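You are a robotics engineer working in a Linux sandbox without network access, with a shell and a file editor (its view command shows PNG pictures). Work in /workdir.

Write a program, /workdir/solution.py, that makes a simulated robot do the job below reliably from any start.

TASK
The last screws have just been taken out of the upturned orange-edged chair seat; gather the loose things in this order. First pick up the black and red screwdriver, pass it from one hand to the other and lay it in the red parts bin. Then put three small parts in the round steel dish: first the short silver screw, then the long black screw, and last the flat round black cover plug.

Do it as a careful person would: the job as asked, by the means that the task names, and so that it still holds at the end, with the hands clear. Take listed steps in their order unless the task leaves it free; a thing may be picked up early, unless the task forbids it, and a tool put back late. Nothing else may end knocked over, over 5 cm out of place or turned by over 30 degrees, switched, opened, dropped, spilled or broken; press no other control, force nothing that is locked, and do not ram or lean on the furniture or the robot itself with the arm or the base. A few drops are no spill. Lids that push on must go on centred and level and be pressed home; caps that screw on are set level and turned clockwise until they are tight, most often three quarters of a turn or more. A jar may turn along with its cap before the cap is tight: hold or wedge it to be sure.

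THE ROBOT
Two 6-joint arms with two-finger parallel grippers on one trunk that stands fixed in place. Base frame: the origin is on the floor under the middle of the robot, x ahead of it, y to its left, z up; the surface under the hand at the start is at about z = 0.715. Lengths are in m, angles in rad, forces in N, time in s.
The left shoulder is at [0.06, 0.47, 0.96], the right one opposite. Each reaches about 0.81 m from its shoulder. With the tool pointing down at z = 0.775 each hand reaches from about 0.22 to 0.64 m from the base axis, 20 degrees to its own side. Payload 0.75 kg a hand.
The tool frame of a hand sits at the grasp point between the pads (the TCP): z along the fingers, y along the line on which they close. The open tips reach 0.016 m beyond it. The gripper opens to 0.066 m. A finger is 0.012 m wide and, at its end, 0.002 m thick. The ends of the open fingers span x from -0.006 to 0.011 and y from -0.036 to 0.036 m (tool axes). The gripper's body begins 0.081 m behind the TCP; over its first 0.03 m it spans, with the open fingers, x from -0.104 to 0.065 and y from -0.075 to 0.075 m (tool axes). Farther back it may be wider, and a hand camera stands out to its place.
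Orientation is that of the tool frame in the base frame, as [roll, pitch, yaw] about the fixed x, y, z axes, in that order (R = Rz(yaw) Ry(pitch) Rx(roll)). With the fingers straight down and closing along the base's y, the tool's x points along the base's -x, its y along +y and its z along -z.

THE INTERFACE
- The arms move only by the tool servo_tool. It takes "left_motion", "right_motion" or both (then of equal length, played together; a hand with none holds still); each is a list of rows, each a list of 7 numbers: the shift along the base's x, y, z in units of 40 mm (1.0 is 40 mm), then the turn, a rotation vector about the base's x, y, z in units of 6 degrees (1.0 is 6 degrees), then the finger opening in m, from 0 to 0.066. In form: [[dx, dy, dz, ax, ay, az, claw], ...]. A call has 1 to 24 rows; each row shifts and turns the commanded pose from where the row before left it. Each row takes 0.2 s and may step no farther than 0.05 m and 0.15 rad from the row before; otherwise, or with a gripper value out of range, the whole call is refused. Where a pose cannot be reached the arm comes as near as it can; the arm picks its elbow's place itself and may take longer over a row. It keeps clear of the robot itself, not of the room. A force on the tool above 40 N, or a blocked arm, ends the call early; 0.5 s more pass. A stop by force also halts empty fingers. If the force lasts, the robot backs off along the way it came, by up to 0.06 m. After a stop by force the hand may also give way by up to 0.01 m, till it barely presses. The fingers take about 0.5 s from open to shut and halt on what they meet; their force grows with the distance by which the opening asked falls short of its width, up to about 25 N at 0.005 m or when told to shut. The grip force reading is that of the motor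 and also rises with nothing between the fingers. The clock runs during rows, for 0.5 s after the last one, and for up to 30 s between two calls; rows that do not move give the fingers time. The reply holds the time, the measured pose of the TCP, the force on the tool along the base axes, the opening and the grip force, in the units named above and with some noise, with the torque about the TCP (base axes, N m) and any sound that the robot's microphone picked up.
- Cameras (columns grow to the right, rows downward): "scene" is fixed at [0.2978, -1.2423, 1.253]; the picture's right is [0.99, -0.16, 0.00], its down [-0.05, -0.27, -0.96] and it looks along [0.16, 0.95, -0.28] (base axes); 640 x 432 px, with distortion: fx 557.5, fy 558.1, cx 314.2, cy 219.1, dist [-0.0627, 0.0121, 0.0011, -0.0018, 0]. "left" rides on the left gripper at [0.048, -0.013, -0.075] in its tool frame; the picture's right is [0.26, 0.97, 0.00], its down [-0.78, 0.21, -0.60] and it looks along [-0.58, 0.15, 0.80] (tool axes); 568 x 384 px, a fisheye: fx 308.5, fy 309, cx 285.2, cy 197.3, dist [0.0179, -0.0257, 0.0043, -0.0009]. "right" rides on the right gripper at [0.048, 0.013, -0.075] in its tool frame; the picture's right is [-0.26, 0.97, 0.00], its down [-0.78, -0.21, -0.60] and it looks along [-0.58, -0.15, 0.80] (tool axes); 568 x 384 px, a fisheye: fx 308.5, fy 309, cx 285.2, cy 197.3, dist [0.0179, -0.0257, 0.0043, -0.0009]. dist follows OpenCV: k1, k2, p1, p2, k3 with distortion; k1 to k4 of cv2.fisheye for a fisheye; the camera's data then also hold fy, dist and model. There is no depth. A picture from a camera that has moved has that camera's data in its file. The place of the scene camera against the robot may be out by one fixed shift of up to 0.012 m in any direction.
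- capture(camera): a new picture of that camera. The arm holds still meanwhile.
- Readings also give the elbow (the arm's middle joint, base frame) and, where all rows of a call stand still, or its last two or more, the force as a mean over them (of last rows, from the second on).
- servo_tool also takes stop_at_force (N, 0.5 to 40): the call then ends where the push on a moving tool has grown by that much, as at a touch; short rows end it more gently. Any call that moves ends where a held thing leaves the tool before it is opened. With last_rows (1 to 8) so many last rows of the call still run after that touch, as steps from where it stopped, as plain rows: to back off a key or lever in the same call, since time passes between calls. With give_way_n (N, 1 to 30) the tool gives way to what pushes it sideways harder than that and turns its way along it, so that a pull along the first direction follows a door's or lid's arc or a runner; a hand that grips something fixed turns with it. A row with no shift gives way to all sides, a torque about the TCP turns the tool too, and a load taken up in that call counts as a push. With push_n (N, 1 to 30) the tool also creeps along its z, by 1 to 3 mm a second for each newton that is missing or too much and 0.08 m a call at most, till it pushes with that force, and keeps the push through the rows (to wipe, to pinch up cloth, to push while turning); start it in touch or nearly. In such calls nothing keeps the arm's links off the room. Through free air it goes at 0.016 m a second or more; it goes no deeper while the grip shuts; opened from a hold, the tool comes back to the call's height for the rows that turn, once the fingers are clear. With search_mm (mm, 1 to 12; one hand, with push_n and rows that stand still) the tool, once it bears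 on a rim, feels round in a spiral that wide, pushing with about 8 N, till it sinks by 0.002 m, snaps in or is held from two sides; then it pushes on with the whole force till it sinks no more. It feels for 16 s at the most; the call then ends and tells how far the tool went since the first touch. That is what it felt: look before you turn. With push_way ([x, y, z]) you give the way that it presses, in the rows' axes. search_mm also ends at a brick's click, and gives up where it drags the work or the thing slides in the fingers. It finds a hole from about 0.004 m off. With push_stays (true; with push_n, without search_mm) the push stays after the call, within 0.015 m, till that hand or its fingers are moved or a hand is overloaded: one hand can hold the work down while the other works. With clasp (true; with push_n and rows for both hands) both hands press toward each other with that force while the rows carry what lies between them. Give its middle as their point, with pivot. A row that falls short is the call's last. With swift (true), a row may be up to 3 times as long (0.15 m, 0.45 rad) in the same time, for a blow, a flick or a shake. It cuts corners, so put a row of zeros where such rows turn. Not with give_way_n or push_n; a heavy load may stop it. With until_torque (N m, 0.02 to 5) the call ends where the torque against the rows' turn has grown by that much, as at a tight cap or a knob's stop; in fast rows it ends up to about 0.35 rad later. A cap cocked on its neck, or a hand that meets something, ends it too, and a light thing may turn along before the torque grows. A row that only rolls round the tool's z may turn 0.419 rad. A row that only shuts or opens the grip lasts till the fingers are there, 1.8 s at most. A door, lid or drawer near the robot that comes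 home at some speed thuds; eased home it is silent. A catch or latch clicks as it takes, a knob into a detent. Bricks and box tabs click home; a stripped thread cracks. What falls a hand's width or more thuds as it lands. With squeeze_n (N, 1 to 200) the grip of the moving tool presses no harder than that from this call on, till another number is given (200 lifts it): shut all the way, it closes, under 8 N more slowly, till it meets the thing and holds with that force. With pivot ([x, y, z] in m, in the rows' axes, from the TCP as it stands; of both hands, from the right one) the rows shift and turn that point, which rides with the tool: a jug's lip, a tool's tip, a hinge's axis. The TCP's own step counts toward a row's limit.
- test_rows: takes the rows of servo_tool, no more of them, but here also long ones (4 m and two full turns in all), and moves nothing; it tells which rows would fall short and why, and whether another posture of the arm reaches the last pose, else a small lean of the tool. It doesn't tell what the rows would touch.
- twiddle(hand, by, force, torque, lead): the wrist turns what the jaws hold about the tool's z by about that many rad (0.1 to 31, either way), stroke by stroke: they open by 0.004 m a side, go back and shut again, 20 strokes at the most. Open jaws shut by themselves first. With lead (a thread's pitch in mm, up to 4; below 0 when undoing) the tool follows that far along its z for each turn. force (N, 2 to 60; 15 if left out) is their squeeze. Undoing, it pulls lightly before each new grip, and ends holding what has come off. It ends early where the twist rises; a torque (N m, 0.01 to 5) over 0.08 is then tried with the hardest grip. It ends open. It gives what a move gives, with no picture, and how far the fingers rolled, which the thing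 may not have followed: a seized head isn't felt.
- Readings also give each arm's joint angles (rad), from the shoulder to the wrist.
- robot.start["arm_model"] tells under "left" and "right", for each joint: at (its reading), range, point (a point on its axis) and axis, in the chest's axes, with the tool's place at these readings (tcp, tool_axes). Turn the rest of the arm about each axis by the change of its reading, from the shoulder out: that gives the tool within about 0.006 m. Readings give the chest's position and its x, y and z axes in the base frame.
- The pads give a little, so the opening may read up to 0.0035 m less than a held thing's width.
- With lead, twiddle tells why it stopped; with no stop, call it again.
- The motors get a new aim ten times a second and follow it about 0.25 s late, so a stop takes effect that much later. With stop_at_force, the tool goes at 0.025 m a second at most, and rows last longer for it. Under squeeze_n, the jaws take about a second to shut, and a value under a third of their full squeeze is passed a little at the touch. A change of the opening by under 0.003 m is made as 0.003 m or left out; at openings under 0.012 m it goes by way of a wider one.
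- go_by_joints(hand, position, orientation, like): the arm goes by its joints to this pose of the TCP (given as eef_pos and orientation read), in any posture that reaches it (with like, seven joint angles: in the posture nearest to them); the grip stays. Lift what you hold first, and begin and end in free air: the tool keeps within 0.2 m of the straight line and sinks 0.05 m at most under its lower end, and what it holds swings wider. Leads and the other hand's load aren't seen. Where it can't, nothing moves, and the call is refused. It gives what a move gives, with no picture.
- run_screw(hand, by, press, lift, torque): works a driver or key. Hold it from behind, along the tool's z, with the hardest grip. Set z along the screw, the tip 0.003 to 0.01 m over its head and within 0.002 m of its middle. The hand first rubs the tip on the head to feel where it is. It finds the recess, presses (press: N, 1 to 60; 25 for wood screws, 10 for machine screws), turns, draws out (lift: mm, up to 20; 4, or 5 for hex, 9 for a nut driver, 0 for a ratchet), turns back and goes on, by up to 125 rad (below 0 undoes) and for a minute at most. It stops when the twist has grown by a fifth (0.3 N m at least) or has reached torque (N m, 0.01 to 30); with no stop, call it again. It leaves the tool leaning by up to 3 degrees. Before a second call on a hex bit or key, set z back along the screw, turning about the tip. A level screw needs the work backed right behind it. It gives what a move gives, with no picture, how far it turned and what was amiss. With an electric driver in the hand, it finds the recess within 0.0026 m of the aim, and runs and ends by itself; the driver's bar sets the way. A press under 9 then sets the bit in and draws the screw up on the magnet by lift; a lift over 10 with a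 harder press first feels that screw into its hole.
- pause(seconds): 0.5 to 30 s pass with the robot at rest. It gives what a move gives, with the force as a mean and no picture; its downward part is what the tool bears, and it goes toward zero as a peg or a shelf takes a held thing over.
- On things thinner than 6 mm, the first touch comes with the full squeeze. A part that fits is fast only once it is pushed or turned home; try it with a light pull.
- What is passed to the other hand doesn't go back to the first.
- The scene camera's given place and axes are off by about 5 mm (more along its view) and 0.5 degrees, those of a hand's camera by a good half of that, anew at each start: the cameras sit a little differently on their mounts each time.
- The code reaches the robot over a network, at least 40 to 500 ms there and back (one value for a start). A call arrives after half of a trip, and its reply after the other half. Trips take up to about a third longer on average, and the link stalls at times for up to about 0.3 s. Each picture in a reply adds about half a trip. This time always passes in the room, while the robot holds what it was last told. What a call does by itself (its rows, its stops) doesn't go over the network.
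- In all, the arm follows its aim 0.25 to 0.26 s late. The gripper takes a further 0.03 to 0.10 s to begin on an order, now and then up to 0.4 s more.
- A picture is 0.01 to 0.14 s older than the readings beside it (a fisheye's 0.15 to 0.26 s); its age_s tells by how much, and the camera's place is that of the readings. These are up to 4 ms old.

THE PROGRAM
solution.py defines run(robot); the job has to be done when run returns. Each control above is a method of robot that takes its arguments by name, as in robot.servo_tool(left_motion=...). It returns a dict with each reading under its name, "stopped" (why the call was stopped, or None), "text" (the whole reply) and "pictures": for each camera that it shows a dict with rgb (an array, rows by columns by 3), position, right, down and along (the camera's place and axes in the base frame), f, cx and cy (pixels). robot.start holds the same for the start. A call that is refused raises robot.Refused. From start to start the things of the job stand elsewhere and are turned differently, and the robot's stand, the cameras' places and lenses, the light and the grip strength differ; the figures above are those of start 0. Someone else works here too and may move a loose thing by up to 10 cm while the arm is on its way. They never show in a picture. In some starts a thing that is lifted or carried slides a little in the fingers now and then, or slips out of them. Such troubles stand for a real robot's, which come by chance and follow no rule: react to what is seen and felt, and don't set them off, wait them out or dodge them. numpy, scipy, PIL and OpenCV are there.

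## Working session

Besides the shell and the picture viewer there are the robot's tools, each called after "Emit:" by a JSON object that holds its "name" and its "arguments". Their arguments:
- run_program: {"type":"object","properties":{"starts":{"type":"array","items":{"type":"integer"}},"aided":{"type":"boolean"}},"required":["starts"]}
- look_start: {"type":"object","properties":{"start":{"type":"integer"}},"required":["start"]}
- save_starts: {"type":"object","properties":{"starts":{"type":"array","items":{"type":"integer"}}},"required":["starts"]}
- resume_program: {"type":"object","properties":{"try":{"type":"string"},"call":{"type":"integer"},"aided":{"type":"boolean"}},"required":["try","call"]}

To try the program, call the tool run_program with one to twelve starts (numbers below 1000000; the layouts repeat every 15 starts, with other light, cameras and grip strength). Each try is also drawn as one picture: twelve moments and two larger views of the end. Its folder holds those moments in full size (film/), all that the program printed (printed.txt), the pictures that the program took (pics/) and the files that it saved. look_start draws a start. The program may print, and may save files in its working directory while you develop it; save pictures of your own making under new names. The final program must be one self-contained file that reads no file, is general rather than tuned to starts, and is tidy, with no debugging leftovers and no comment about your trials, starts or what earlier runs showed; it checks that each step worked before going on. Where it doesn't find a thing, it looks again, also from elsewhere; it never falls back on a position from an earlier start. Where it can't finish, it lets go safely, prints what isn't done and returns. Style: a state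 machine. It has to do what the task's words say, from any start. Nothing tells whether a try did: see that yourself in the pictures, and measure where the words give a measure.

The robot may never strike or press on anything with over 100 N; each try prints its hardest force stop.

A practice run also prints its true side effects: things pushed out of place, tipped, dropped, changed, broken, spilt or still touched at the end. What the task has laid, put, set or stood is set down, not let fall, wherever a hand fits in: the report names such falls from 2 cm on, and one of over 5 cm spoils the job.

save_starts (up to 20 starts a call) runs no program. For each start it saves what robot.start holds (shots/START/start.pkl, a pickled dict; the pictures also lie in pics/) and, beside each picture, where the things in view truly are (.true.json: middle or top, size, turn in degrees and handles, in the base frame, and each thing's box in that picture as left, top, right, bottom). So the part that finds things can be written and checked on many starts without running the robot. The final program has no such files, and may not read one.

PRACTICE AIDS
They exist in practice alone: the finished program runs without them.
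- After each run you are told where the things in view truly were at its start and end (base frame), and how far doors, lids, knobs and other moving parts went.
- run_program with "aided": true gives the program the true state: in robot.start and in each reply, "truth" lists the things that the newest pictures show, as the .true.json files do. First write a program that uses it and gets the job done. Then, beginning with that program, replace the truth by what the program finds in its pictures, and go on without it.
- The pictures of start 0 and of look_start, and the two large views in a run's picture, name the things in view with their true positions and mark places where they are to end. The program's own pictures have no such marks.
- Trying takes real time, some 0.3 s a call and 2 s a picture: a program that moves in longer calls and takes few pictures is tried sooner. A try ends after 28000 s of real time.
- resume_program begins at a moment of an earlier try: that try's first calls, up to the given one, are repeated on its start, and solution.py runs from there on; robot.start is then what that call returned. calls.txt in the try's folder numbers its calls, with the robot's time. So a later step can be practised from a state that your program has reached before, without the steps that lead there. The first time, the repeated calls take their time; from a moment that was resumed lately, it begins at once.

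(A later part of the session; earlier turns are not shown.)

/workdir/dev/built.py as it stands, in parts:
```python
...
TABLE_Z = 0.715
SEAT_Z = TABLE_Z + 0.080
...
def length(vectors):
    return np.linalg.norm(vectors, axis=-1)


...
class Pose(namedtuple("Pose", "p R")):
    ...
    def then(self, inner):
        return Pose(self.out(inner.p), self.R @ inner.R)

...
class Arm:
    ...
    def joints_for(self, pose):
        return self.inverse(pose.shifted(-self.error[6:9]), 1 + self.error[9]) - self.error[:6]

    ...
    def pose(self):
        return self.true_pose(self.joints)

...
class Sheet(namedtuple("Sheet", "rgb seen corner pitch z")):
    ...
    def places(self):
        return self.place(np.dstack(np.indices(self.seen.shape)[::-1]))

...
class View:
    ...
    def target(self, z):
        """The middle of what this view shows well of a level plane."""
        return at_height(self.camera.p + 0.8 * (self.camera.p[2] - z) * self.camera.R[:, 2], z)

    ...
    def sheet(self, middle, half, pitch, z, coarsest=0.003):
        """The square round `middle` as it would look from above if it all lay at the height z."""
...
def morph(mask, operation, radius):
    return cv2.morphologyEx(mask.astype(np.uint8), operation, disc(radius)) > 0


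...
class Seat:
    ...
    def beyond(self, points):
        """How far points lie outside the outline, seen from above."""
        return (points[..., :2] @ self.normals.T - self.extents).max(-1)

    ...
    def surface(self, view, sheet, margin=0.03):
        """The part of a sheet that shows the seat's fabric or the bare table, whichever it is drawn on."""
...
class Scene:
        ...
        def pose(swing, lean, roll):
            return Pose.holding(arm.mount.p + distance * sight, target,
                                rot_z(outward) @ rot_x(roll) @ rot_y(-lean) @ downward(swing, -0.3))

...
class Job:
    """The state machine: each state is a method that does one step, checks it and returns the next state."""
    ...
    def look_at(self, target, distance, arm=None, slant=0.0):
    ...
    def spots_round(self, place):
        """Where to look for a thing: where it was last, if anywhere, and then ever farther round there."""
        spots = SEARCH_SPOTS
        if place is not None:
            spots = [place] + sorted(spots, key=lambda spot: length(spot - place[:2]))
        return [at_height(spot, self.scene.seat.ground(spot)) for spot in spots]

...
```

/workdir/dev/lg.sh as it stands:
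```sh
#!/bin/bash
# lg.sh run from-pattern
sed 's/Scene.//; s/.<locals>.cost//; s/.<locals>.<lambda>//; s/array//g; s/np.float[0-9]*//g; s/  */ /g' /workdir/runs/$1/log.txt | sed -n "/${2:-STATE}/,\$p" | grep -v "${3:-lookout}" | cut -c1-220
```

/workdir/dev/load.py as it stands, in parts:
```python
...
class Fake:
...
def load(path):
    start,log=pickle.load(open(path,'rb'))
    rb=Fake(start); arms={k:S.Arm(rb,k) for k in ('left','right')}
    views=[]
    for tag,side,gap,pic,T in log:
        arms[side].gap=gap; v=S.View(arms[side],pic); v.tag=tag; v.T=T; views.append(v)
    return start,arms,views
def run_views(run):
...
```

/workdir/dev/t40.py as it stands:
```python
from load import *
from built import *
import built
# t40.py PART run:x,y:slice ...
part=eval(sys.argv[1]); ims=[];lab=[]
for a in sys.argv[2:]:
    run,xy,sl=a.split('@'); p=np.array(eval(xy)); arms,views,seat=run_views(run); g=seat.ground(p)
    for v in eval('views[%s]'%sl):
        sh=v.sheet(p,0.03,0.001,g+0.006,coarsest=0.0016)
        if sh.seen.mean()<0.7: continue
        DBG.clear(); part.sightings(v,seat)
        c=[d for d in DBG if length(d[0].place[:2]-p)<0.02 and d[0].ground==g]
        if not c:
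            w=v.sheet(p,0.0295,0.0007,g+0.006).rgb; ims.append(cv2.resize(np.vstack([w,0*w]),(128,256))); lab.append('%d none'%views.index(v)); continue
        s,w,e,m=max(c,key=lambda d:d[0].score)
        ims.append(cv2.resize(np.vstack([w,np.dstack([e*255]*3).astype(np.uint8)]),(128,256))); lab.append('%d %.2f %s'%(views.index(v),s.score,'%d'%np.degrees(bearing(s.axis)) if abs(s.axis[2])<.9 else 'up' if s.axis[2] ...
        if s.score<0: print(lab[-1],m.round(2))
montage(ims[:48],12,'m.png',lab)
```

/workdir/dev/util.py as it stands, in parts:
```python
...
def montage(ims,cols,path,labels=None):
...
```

Emit:
{"name": "run_program", "arguments": {"starts": [47,48,54], "aided": true}}

```text
start 47: the program ran to its end; ended at 647 s after 233 calls; force stops 0; side effects: none; picture: runs/029_start47/film.png
truly, at the start (base frame, m): cross-head screwdriver middle [0.566, 0.181, 0.808], turned -172.0 degrees; parts bin middle [0.643, -0.264, 0.777], turned -68.0 degrees; short screw middle [0.4, 0.113, 0.802], turned -90.0 degrees; parts dish middle [0.343, -0.197, 0.727], turned 89.0 degrees; long screw middle [0.419, -0.007, 0.8], turned -90.0 degrees; cover plug middle [0.264, -0.029, 0.719], turned -162.0 degrees; chair seat middle [0.584, 0.123, 0.763], turned -90.0 degrees; washer middle [0.3, -0.337, 0.716], turned -90.0 degrees
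truly, at the end (base frame, m): cross-head screwdriver middle [0.622, -0.257, 0.761], turned -165.0 degrees; parts bin middle [0.644, -0.264, 0.778], turned -68.0 degrees; short screw middle [0.351, -0.179, 0.724], turned -116.0 degrees; parts dish middle [0.344, -0.2, 0.727], turned 90.0 degrees; long screw middle [0.361, -0.207, 0.724], turned -57.0 degrees; cover plug middle [0.325, -0.2, 0.723], turned 72.0 degrees; washer middle [0.3, -0.337, 0.716], turned -90.0 degrees; back left armrest hole middle [0.522, 0.285, 0.787], slid to -0.0001 (shut 0.0, open 0.0); front left wheel pair middle [0.35, 0.868, 0.964], turned to 0.0 degrees (shut 0.0, open 360.0); seat plate middle [0.595, -0.685, 0.746], turned -90.0 degrees; tilt tension knob middle [0.647, -0.685, 0.764], turned to 0.0 degrees (shut 0.0, open 720.0)
truly, parts that move: front left wheel pair turns from 0 (shut) to 360 (open) degrees: 0 at the start, 0 to 0 on the way, 0 at the end; front left plate hole slides from 0 (shut) to 0 (open) mm: -0 at the start, -0 to -0 on the way, -0 at the end; front left armrest hole slides from 0 (shut) to 0 (open) mm: -0 at the start, -0.1 to -0 on the way, -0.1 at the end; front right plate hole slides from 0 (shut) to 0 (open) mm: -0 at the start, -0 to -0 on the way, -0 at the end; back right armrest hole slides from 0 (shut) to 0 (open) mm: -0 at the start, -0 to -0 on the way, -0 at the end; front right armrest hole slides from 0 (shut) to 0 (open) mm: -0 at the start, -0.1 to -0 on the way, -0.1 at the end; back left armrest hole slides from 0 (shut) to 0 (open) mm: -0 at the start, -0.1 to -0 on the way, -0.1 at the end; tilt tension knob turns from 0 (shut) to 720 (open) degrees: 0 at the start, 0 to 0 on the way, 0 at the end
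pick_part: the right hand has lost what it held
pick_part: the right hand has lost what it held
pick_part: the right hand has lost what it held
pick_part: the right hand has lost what it held
lay_part: the right arm stopped short (stopped in row 12 (right hand): the held thing left the tool; the commanded pose is now the measured one)
check_part: the cover plug is not in the dish
All put away.

start 48: the program ran to its end; ended at 1571 s after 565 calls; force stops 0; side effects: cover plug was let fall 4 cm into its place; picture: runs/029_start48/film.png
truly, at the start (base frame, m): cross-head screwdriver middle [0.616, 0.212, 0.808], turned -172.0 degrees; parts bin middle [0.679, -0.298, 0.777], turned 31.0 degrees; short screw middle [0.45, 0.144, 0.802], turned -90.0 degrees; parts dish middle [0.423, -0.173, 0.727], turned 117.0 degrees; long screw middle [0.469, 0.024, 0.8], turned -90.0 degrees; cover plug middle [0.338, -0.055, 0.719], turned -173.0 degrees; front left wheel pair middle [0.4, 0.918, 0.964], turned to 0.0 degrees (shut 0.0, open 360.0); castor middle [0.423, 0.933, 0.965], turned -70.0 degrees; front right castor hole middle [0.637, 0.903, 0.981], turned to 0.0 degrees (shut 0.0, open 360.0); castor middle [0.343, 1.025, 0.965], turned -120.0 degrees; front right wheel pair middle [0.316, 1.032, 0.964], turned to 0.0 degrees (shut 0.0, open 360.0); washer middle [0.35, -0.306, 0.716], turned -90.0 degrees
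truly, at the end (base frame, m): cross-head screwdriver middle [0.704, -0.276, 0.807], turned 33.0 degrees; parts bin middle [0.679, -0.298, 0.778], turned 31.0 degrees; short screw middle [0.407, -0.183, 0.724], turned 163.0 degrees; parts dish middle [0.423, -0.173, 0.727], turned 117.0 degrees; long screw middle [0.449, -0.169, 0.724], turned -25.0 degrees; cover plug middle [0.247, 0.095, 0.719], turned -161.0 degrees; washer middle [0.35, -0.306, 0.716], turned -90.0 degrees; back left armrest hole middle [0.572, 0.316, 0.787], slid to -0.0002 (shut 0.0, open 0.0); seat plate middle [0.645, -0.635, 0.746], turned -90.0 degrees
truly, parts that move: front left wheel pair turns from 0 (shut) to 360 (open) degrees: 0 at the start, 0 to 0 on the way, 0 at the end; front right castor hole turns from 0 (shut) to 360 (open) degrees: 0 at the start, 0 to 0 on the way, 0 at the end; front right wheel pair turns from 0 (shut) to 360 (open) degrees: 0 at the start, 0 to 0 on the way, 0 at the end; front left armrest hole slides from 0 (shut) to 0 (open) mm: -0 at the start, -0.2 to -0 on the way, -0.2 at the end; front right plate hole slides from 0 (shut) to 0 (open) mm: -0 at the start, -0.2 to -0 on the way, -0.2 at the end; front right armrest hole slides from 0 (shut) to 0 (open) mm: -0 at the start, -0.2 to -0 on the way, -0.2 at the end; back right armrest hole slides from 0 (shut) to 0 (open) mm: -0 at the start, -0.2 to -0 on the way, -0.2 at the end; front left plate hole slides from 0 (shut) to 0 (open) mm: -0 at the start, -0.2 to -0 on the way, -0.2 at the end
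pick_part: the left hand has lost what it held
pick_part: the right hand has lost what it held
pick_part: the right hand has lost what it held
pick_part: the right hand has lost what it held
pick_part: the right hand has lost what it held
find_part: the cover plug is not in sight
find_part: the cover plug is not in sight
find_part: the cover plug is not in sight
find_part: the cover plug is not in sight
find_part: the cover plug is not in sight
Not put away: cover plug

start 54: the program ran to its end; ended at 1900 s after 616 calls; force stops 0; side effects: short screw was let fall 5 cm into its place; picture: runs/029_start54/film.png
truly, at the start (base frame, m): cross-head screwdriver middle [0.616, 0.071, 0.808], turned -172.0 degrees; parts bin middle [0.603, -0.369, 0.777], turned 163.0 degrees; short screw middle [0.45, 0.003, 0.802], turned -90.0 degrees; parts dish middle [0.4, -0.338, 0.727], turned -59.0 degrees; long screw middle [0.469, -0.117, 0.8], turned -90.0 degrees; cover plug middle [0.284, -0.248, 0.719], turned 73.0 degrees; front left wheel pair middle [0.4, 0.918, 0.964], turned to 0.0 degrees (shut 0.0, open 360.0); castor middle [0.423, 0.934, 0.965], turned -70.0 degrees; washer middle [0.35, -0.447, 0.716], turned -90.0 degrees; front right castor hole middle [0.637, 0.903, 0.981], turned to 0.0 degrees (shut 0.0, open 360.0)
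truly, at the end (base frame, m): cross-head screwdriver middle [0.623, -0.358, 0.76], turned 82.0 degrees; parts bin middle [0.603, -0.369, 0.778], turned 163.0 degrees; short screw middle [0.381, -0.042, 0.8], turned -71.0 degrees; parts dish middle [0.4, -0.338, 0.727], turned -59.0 degrees; long screw middle [0.406, -0.329, 0.724], turned -157.0 degrees; cover plug middle [0.284, -0.248, 0.719], turned 73.0 degrees; washer middle [0.35, -0.447, 0.716], turned -90.0 degrees; seat plate middle [0.645, -0.635, 0.746], turned -90.0 degrees
truly, parts that move: front left wheel pair turns from 0 (shut) to 360 (open) degrees: 0 at the start, 0 to 0 on the way, 0 at the end; front right castor hole turns from 0 (shut) to 360 (open) degrees: 0 at the start, 0 to 0 on the way, 0 at the end; front left plate hole slides from 0 (shut) to 0 (open) mm: -0 at the start, -0.1 to -0 on the way, -0.1 at the end; front left armrest hole slides from 0 (shut) to 0 (open) mm: -0 at the start, -0.1 to -0 on the way, -0.1 at the end; front right plate hole slides from 0 (shut) to 0 (open) mm: -0 at the start, -0.1 to -0 on the way, -0.1 at the end; front right armrest hole slides from 0 (shut) to 0 (open) mm: -0 at the start, -0.1 to -0 on the way, -0.1 at the end; tilt tension knob turns from 0 (shut) to 720 (open) degrees: 0 at the start, 0 to 0 on the way, 0 at the end; back left armrest hole slides from 0 (shut) to 0 (open) mm: -0 at the start, -0.1 to -0 on the way, -0.1 at the end
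pick_part: the right hand has lost what it held
find_part: the short silver screw is not in sight
find_part: the long black screw is not in sight
find_part: the long black screw is not in sight
find_part: the long black screw is not in sight
find_part: the long black screw is not in sight
find_part: the long black screw is not in sight
find_part: the long black screw is not in sight
find_part: the long black screw is not in sight
Not put away: long black screw, cover plug
```

```bash
cd /workdir/dev; export OMP_NUM_THREADS=1; ./lg.sh 029_start54 "DROP" "lookout\|dish\|approach\|sight \[\]" | sed '/contents/,$d' | cut -c1-190; echo; ./lg.sh 029_start48 "DROP ('cover" "lookout\|dish\|approach\|sight \[\]" | cut -c1-190 | head -24; for r in 47 48 54; do grep "\] bin" ../runs/029_start$r/log.txt | sed 's/array//; s/  */ /g' | tr '\n' ';'; echo; done; python t40.py SHORT_SCREW 029_start54@0.381,-0.042@20:70 029_start54@0.465,-0.117@20:70; cp m.png z.png; python t40.py PLUG 029_start48@0.247,0.095@45:100
```

```text
[98 306] DROP ('short silver screw', 0.7949999999999999)
[100 309] TROUBLE the right hand has lost what it held
[100 309] STATE recover
[102 313] STATE find_part
[111 331] sight [(([ 0.4583, -0.1172, 0.8015]), ([ 0.95, 0. , -0.32]), (0.81))]
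[135 399] sight [(([ 0.4692, -0.1208, 0.8015]), ([-0.47, 0.82, -0.32]), (0.68))]
[167 488] TROUBLE the short silver screw is not in sight
[167 488] STATE recover
[168 491] STATE find_part
[176 508] sight [(([ 0.4586, -0.1172, 0.8015]), ([ 0.95, 0. , -0.32]), (0.81))]
[182 519] sight [(([ 0.461 , -0.1172, 0.797 ]), ([0., 0., 1.]), (0.83))]
[182 519] joined [ 0.461 -0.1169 0.797 ] [0. 0. 1.] 0.8004056945082351
[182 519] STATE pick_part
[182 519] cheapest pinch 0.0 [-0.008 0.003] 224
[184 522] shift [0. 0. 0.] 0
[191 537] gap right 0.0023
[192 539] STATE lay_part
[197 551] release err [-0.1588 0.1728 0.6305]
[199 555] STATE check_part

[226 567] DROP ('cover plug', 0.715)
[228 571] TROUBLE the right hand has lost what it held
[228 571] STATE recover
[230 575] STATE find_part
[232 579] sight [(([0.2739, 0.0189, 0.7162]), ([0., 0., 1.]), (0.89))]
[234 582] sight [(([0.2741, 0.0191, 0.7162]), ([0., 0., 1.]), (0.95))]
[234 582] joined [0.274 0.019 0.7162] [0. 0. 1.] 0.9162868785835171
[234 582] STATE pick_part
[234 582] cheapest pinch 0.0 [-0.021 0.034] 308
[236 586] shift [0.2793 0.1209 0. ] 1
[241 597] gap right 0.0207
[249 612] gap right 0.0148
[251 617] DROP ('cover plug', 0.715)
[253 621] TROUBLE the right hand has lost what it held
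[253 621] STATE recover
[255 624] STATE find_part
[309 775] sight [(([ 0.7545, -0.5565, 0.7162]), ([0., 0., 1.]), (0.82))]
[311 781] sight [(([ 0.7548, -0.5571, 0.7162]), ([0., 0., 1.]), (0.78))]
[313 785] sight [(([ 0.7589, -0.5576, 0.7162]), ([0., 0., 1.]), (0.75))]
[315 791] sight [(([ 0.7548, -0.5573, 0.7162]), ([0., 0., 1.]), (0.77))]
[315 791] TROUBLE the cover plug is not in sight
[315 791] STATE recover
[316 793] STATE find_part
[371 956] sight [(([ 0.7548, -0.5559, 0.7162]), ([0., 0., 1.]), (0.81))]
[24 50] bin agree None;[24 50] bin (([ 0.6443, -0.2682, 0.715 ]), -69, 8);[49 172] bin change 0;[54 189] bin agree 1.0;[54 189] bin (([ 0.6963, -0.2379, 0.715 ]), 117, 1);[56 192] bin agree 1.029;[56 192] bin (([ 0.6427, -0.2653, 0.715 ]), -66, 2);[58 196] bin agree 1.001;[58 196] bin (([ 0.6427, -0.2665, 0.715 ]), -67, 3);[60 225] bin change 0;[70 246] bin agree 0.998;[70 246] bin (([ 0.641 , -0.2679, 0.715 ]), -68, 4);
[24 42] bin agree None;[24 42] bin (([ 0.685 , -0.3061, 0.715 ]), 32, 7);[60 181] bin change 0;[64 192] bin agree 1.0;[64 192] bin (([ 0.6802, -0.2984, 0.715 ]), 32, 1);[66 195] bin agree 0.991;[66 195] bin (([ 0.6828, -0.2983, 0.715 ]), 31, 2);[68 199] bin agree 0.988;[68 199] bin (([ 0.6811, -0.3003, 0.715 ]), 32, 3);[71 233] bin change 11;[83 259] bin agree 0.998;[83 259] bin (([ 0.6807, -0.3004, 0.715 ]), 32, 4);
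[24 42] bin agree None;[24 42] bin (([ 0.603 , -0.3719, 0.715 ]), 163, 7);[62 196] bin change 0;[67 212] bin agree 1.0;[67 212] bin (([ 0.5971, -0.3682, 0.715 ]), 163, 1);[69 214] bin agree 0.977;[69 214] bin (([ 0.6003, -0.3665, 0.715 ]), 163, 2);[71 218] bin agree 0.997;[71 218] bin (([ 0.599 , -0.3695, 0.715 ]), 163, 3);[73 251] bin change 0;[86 278] bin agree 0.999;[86 278] bin (([ 0.5996, -0.3696, 0.715 ]), 162, 4);
50 -1.00 up [0.56 0.1  0.08]
55 -1.00 up [0.46 0.09 0.06]
64 -1.00 up [0.51 0.08 0.03]
22 -1.00 up [0.25 0.06 0.04]
23 -1.00 up [0.32 0.1  0.07]
25 -1.00 up [0.27 0.06 0.04]
26 -1.00 up [0.36 0.09 0.06]
29 -1.00 up [0.33 0.09 0.06]
30 -1.00 up [0.27 0.09 0.07]
31 -1.00 up [0.31 0.08 0.06]
33 -1.00 up [0.27 0.08 0.05]
49 -1.00 up [0.25 0.04 0.02]
50 -1.00 up [0.34 0.09 0.07]
53 -1.00 up [0.35 0.09 0.06]
54 -1.00 up [0.27 0.09 0.08]
56 -1.00 up [0.32 0.1  0.07]Traceback (most recent call last):
  File "/workdir/dev/t40.py", line 18, in <module>
    montage(ims[:48],12,'m.png',lab)
    ~~~~~~~^^^^^^^^^^^^^^^^^^^^^^^^^
  File "/workdir/dev/util.py", line 4, in montage
    h=max(i.shape[0] for i in ims); w=max(i.shape[1] for i in ims)
ValueError: max() iterable argument is empty
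```

View /workdir/dev/z.png

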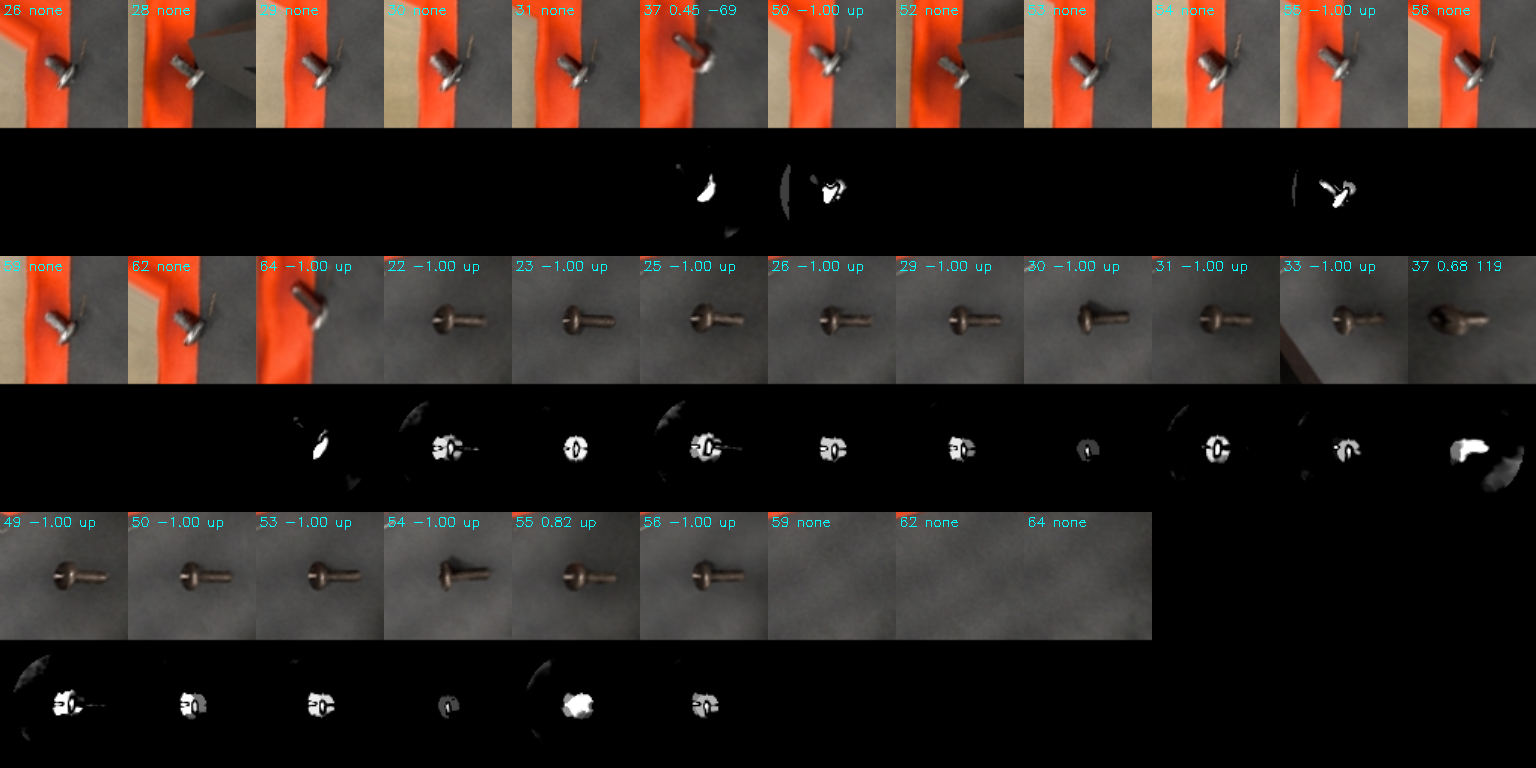

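View /workdir/dev/m.png

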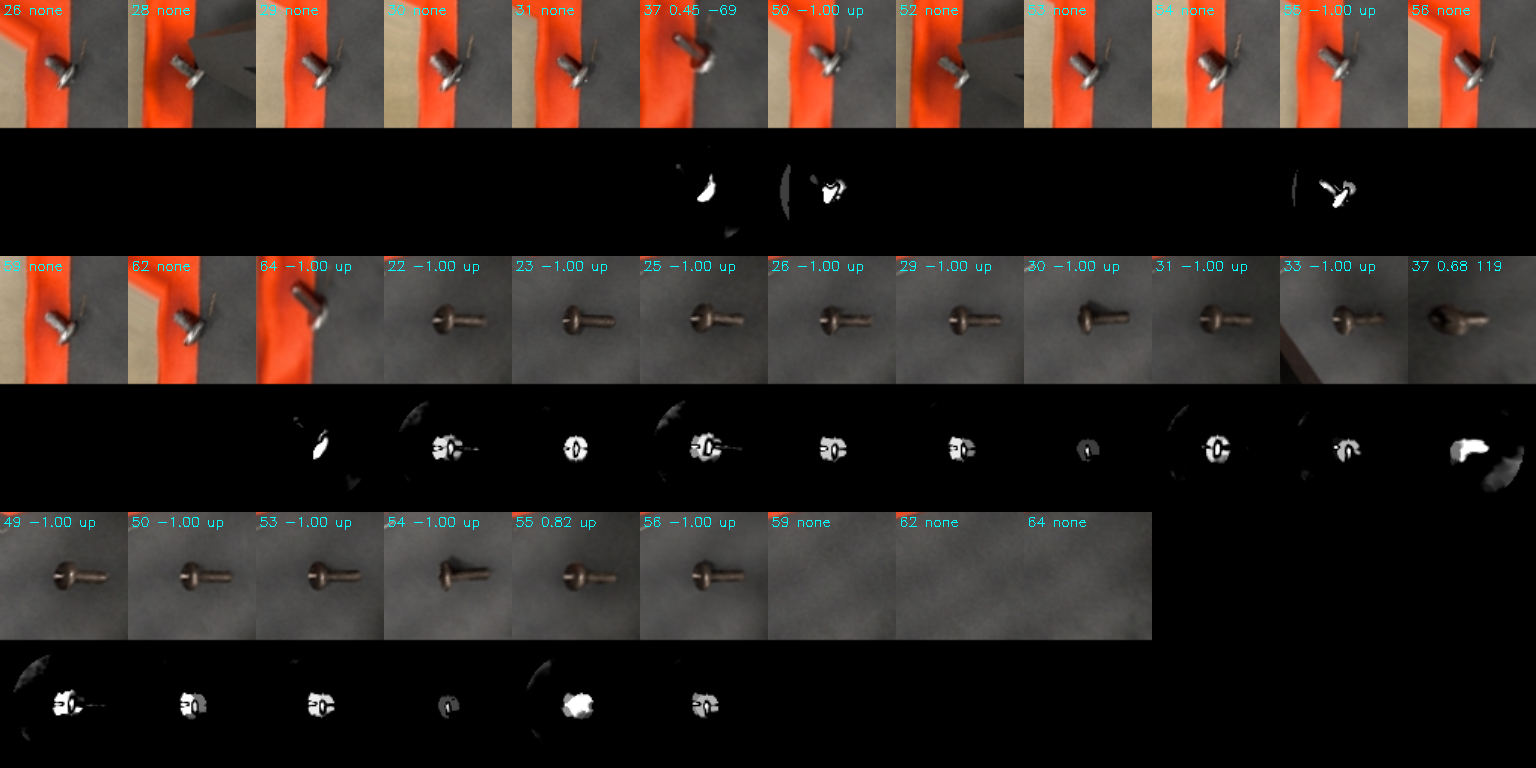

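```bash
cd /workdir/dev; export OMP_NUM_THREADS=1; cat parts/25_seat.py; sed -n '128,162p' parts/20_view.py; cat > t41.py <<'EOF'
from load import *
from built import *
import built,copy
built.LOG=lambda *a: 0
ims=[]
for run in ('029_start48','029_start54'):
  arms,views,seat=run_views(run); job=Job(Fake(pickle.load(open(f'/workdir/runs/{run}/dump.pkl','rb'))['start'])); job.left,job.right=job.arms=[arms['left'],arms['right']]; job.scene.seat=seat
  proto={a.side:[v for v in views[:11] if v.arm is a][0] for a in job.arms}
  def go(arm,pose,opening=None): arm.joints=arm.joints_for(pose)
  def look(arm):
    v=copy.copy(proto[arm.side]); v.camera=arm.pose.then(arm.mount); return v
  job.go,job.look=go,look
  for sb in (0,1):
    job.setbacks[4]=sb; cnt=0; slants=itertools.cycle((-0.15,0.2,-0.4,0.4))
    for spot in job.spots_round(np.array([0.3,0,0.7]))[1:]:
        v=job.look_at(spot,0.27,slant=next(slants))
        for g in (SEAT_Z,TABLE_Z):
            sh=v.sheet((0.5,0),0.6,0.004,g+0.006,coarsest=0.0016)
            cnt=cnt+(morph(sh.seen,cv2.MORPH_ERODE,3)&seat.surface(v,sh,0.004)&(np.abs(sh.places()-v.target(g))[...,:2].max(-1)<0.25))
    im=np.dstack([np.minimum(cnt,4)*60]*3).astype(np.uint8); P=sh.places()
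    im[np.abs(seat.beyond(P))<0.003]=(255,100,0); im[np.abs(P[...,0]-0.2)<0.003]=(0,0,255); im[length(P[...,:2]-[0.247,0.095])<0.008]=(0,255,0)
    ims.append(im[:,50:260])
montage(ims,4,'m.png',['']*4)
EOF
python t41.py
```

```text
# ---------------------------------------------------------------- the seat

class Seat:
    """The seat as an upright prism, from the outline of its orange edge."""

    def __init__(self, views):
        sheets = [view.sheet((0.75, 0.1), 0.56, 0.004, SEAT_Z, coarsest=0.012) for view in views]
        share = Colours(*np.sum([np.array(colours(sheet.rgb)) & sheet.seen for sheet in sheets], axis=0)
                        / np.maximum(np.sum([sheet.seen for sheet in sheets], axis=0), 1))
        fabric = largest_patch(morph(morph(share.dark > 0.6, cv2.MORPH_CLOSE, 1), cv2.MORPH_OPEN, 5))
        near = cv2.distanceTransform((~fabric).astype(np.uint8), cv2.DIST_L2, 3) * sheets[0].pitch
        edge = (share.orange > 0.3) & (share.wood < 0.2) & (near < 0.1)
        edge &= cv2.blur(1.0 * edge, (9, 9)) > 0.15
        if fabric.sum() < 3000 or edge.sum() < 50:
            raise Trouble("the seat is not in sight")
        hull = cv2.convexHull(cv2.findNonZero((edge | (near < 0.02)).astype(np.uint8)))
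        self.outline = sheets[0].place(hull[:, 0])[:, :2]
        self.middle = (self.outline.min(0) + self.outline.max(0)) / 2
        self.normals = np.array([rot_z(a)[:2, 0] for a in np.linspace(0, 2 * np.pi, 32, endpoint=False)])
        self.extents = (self.outline @ self.normals.T).max(0)

    def beyond(self, points):
        """How far points lie outside the outline, seen from above."""
        return (points[..., :2] @ self.normals.T - self.extents).max(-1)

    def ground(self, point):
        return SEAT_Z if self.beyond(point) < 0 else TABLE_Z

    def surface(self, view, sheet, margin=0.03):
        """The part of a sheet that shows the seat's fabric or the bare table, whichever it is drawn on."""
        if sheet.z >= SEAT_Z:
            free = sheet.inside(self.outline)
        else:
            shadow = np.vstack([self.outline, view.slide_to(at_height(self.outline, SEAT_Z), sheet.z)[:, :2]])
            free = ~sheet.inside(cv2.convexHull(shadow.astype(np.float32))[:, 0])
        return cv2.distanceTransform(free.astype(np.uint8), cv2.DIST_L2, 3) * sheet.pitch > margin
def tints(rgb, blur=1.0):
    """Log brightness, log of red over green and log of green over blue."""
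    logs = np.log(cv2.GaussianBlur(rgb.astype(np.float32), (0, 0), blur) + 6)
    return logs.mean(-1), logs[..., 0] - logs[..., 1], logs[..., 1] - logs[..., 2]


def white_balance(pictures):
    """Gains that take a camera's colour cast out of the grey things, which are the least yellow in its pictures."""
    light, red, yellow = tints(np.vstack(pictures), 2.0)
    grey = (light > np.log(55)) & (light < np.log(150)) & (np.abs(red) < 0.35)
    grey &= yellow < np.percentile(yellow[grey], 8) + 0.08
    gains = np.exp([0.02 - np.median(red[grey]), 0.0, np.median(yellow[grey]) - 0.02])
    return gains / gains.min()


def recoloured(rgb, gains):
    return np.minimum(rgb * gains + 0.5, 255).astype(np.uint8)


Colours = namedtuple("Colours", "orange red wood glare dark")


def colours(rgb):
    light, red, yellow = tints(rgb)
    return Colours(orange=(red > 0.6) & (yellow > 0.4), red=(red > 0.38) & (yellow < 0.36),
                   wood=(red > 0.02) & (red < 0.4) & (yellow > 0.17) & (yellow < 0.8),
                   glare=(red < 0.4) & (yellow > 0.06) & (light > np.log(165)),
                   dark=(red < 0.17) & (yellow < 0.17) & (light < np.log(140)))


def largest_patch(mask):
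    count, labels, stats, _ = cv2.connectedComponentsWithStats(mask.astype(np.uint8))
    if count < 2:
        return mask
    return labels == 1 + stats[1:, cv2.CC_STAT_AREA].argmax()
```

View /workdir/dev/m.png

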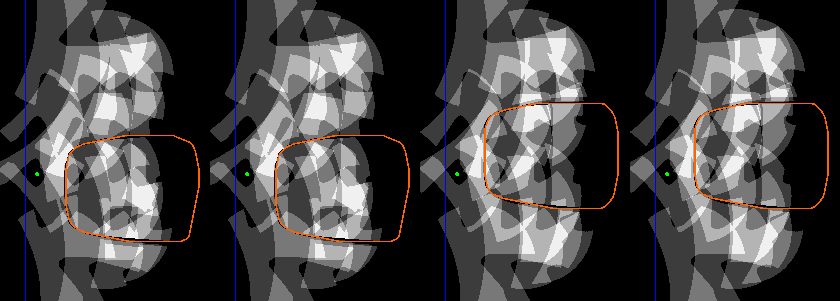

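```bash
cd /workdir/dev && ls parts && wc -l parts/* && cat mk.py && cat parts/00_head*
```

```text
00_head.py
10_arm.py
20_view.py
25_seat.py
30_calib.py
40_things.py
50_plan.py
60_job.py
  115 parts/00_head.py
  191 parts/10_arm.py
  162 parts/20_view.py
   38 parts/25_seat.py
  143 parts/30_calib.py
  421 parts/40_things.py
  312 parts/50_plan.py
  483 parts/60_job.py
 1865 total
import glob,sys,re
src=''.join(open(f).read() for f in sorted(glob.glob('/workdir/dev/parts/*.py')))
if sys.argv[1]=='final':
    src=''.join(l for l in src.splitlines(True) if '#DBG' not in l)
else:
    src+=open('/workdir/dev/dbg.py').read()+'SNAPS=%s\n'%(sys.argv[1]=='snap')
    for f in sys.argv[2:]: src+=open(f).read()
compile(src,'s','exec'); open('/workdir/solution.py','w').write(src)
"""Clears the upturned chair seat.

The screwdriver goes from the left hand to the right one and into the red bin; then the short
screw, the long screw and the cover plug go into the steel dish. Everything is found with the
hand cameras, which are calibrated on the way against the fingers and against each other.
Lengths are in m, angles in rad, places in the base frame.
"""
import itertools
from collections import Counter, namedtuple
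from contextlib import suppress

import cv2
import numpy as np
from scipy.ndimage import map_coordinates
from scipy.optimize import differential_evolution, least_squares, minimize
from scipy.sparse import csr_matrix
from scipy.spatial.distance import cdist
from scipy.spatial.transform import Rotation

TABLE_Z = 0.715
SEAT_Z = TABLE_Z + 0.080
OPEN = 0.066
FINGERTIP = np.array([0.003, 0.0, 0.0157])
PADS = np.array([0.002, 0.0, 0.004])
UP = np.array([0.0, 0.0, 1.0])
NO_LOAD = np.zeros((0, 4))
LOG=lambda *a: print(*a)  #DBG


class Trouble(Exception):
    """A step did not work out."""


# ---------------------------------------------------------------- geometry

def rot_x(angle):
    c, s = np.cos(angle), np.sin(angle)
    return np.array([[1, 0, 0], [0, c, -s], [0, s, c]])


def rot_y(angle):
    c, s = np.cos(angle), np.sin(angle)
    return np.array([[c, 0, s], [0, 1, 0], [-s, 0, c]])


def rot_z(angle):
    c, s = np.cos(angle), np.sin(angle)
    return np.array([[c, -s, 0], [s, c, 0], [0, 0, 1]])


def turn(vector):
    return cv2.Rodrigues(np.asarray(vector, float))[0]


def length(vectors):
    return np.linalg.norm(vectors, axis=-1)


def unit(vectors):
    return vectors / length(vectors)[..., None]


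def bearing(vector):
    return np.arctan2(vector[1], vector[0])


def wrap(angle):
    return (angle + np.pi) % (2 * np.pi) - np.pi


def at_height(xy, z):
    xy = np.asarray(xy, float)[..., :2]
    return np.concatenate([xy, np.full(xy.shape[:-1] + (1,), z)], axis=-1)


def downward(heading, lean):
    """Tool axes with the fingers closing level and leaning from straight down toward heading."""
    return rot_z(heading) @ rot_y(np.pi - lean)


class Pose(namedtuple("Pose", "p R")):
    """A frame: its origin and its axes as columns."""

    @classmethod
    def holding(cls, local, place, axes):
        """The frame with these axes that has its point `local` at `place`."""
        return cls(place - axes @ local, axes)

    def out(self, local):
        return self.p + local @ self.R.T

    def into(self, points):
        return (points - self.p) @ self.R

    def then(self, inner):
        return Pose(self.out(inner.p), self.R @ inner.R)

    def inverse(self):
        return Pose(-self.p @ self.R, self.R.T)

    def shifted(self, shift):
        return Pose(self.p + shift, self.R)

    def nudged(self, step):
        return Pose(self.p + step[:3], turn(step[3:]) @ self.R)

    def step_to(self, other):
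        return np.r_[other.p - self.p, Rotation.from_matrix(other.R @ self.R.T).as_rotvec()]

    def toward(self, other, share):
        return self.nudged(share * self.step_to(other))


def backed(pose, distance):
    return pose.shifted(-distance * pose.R[:, 2])
```

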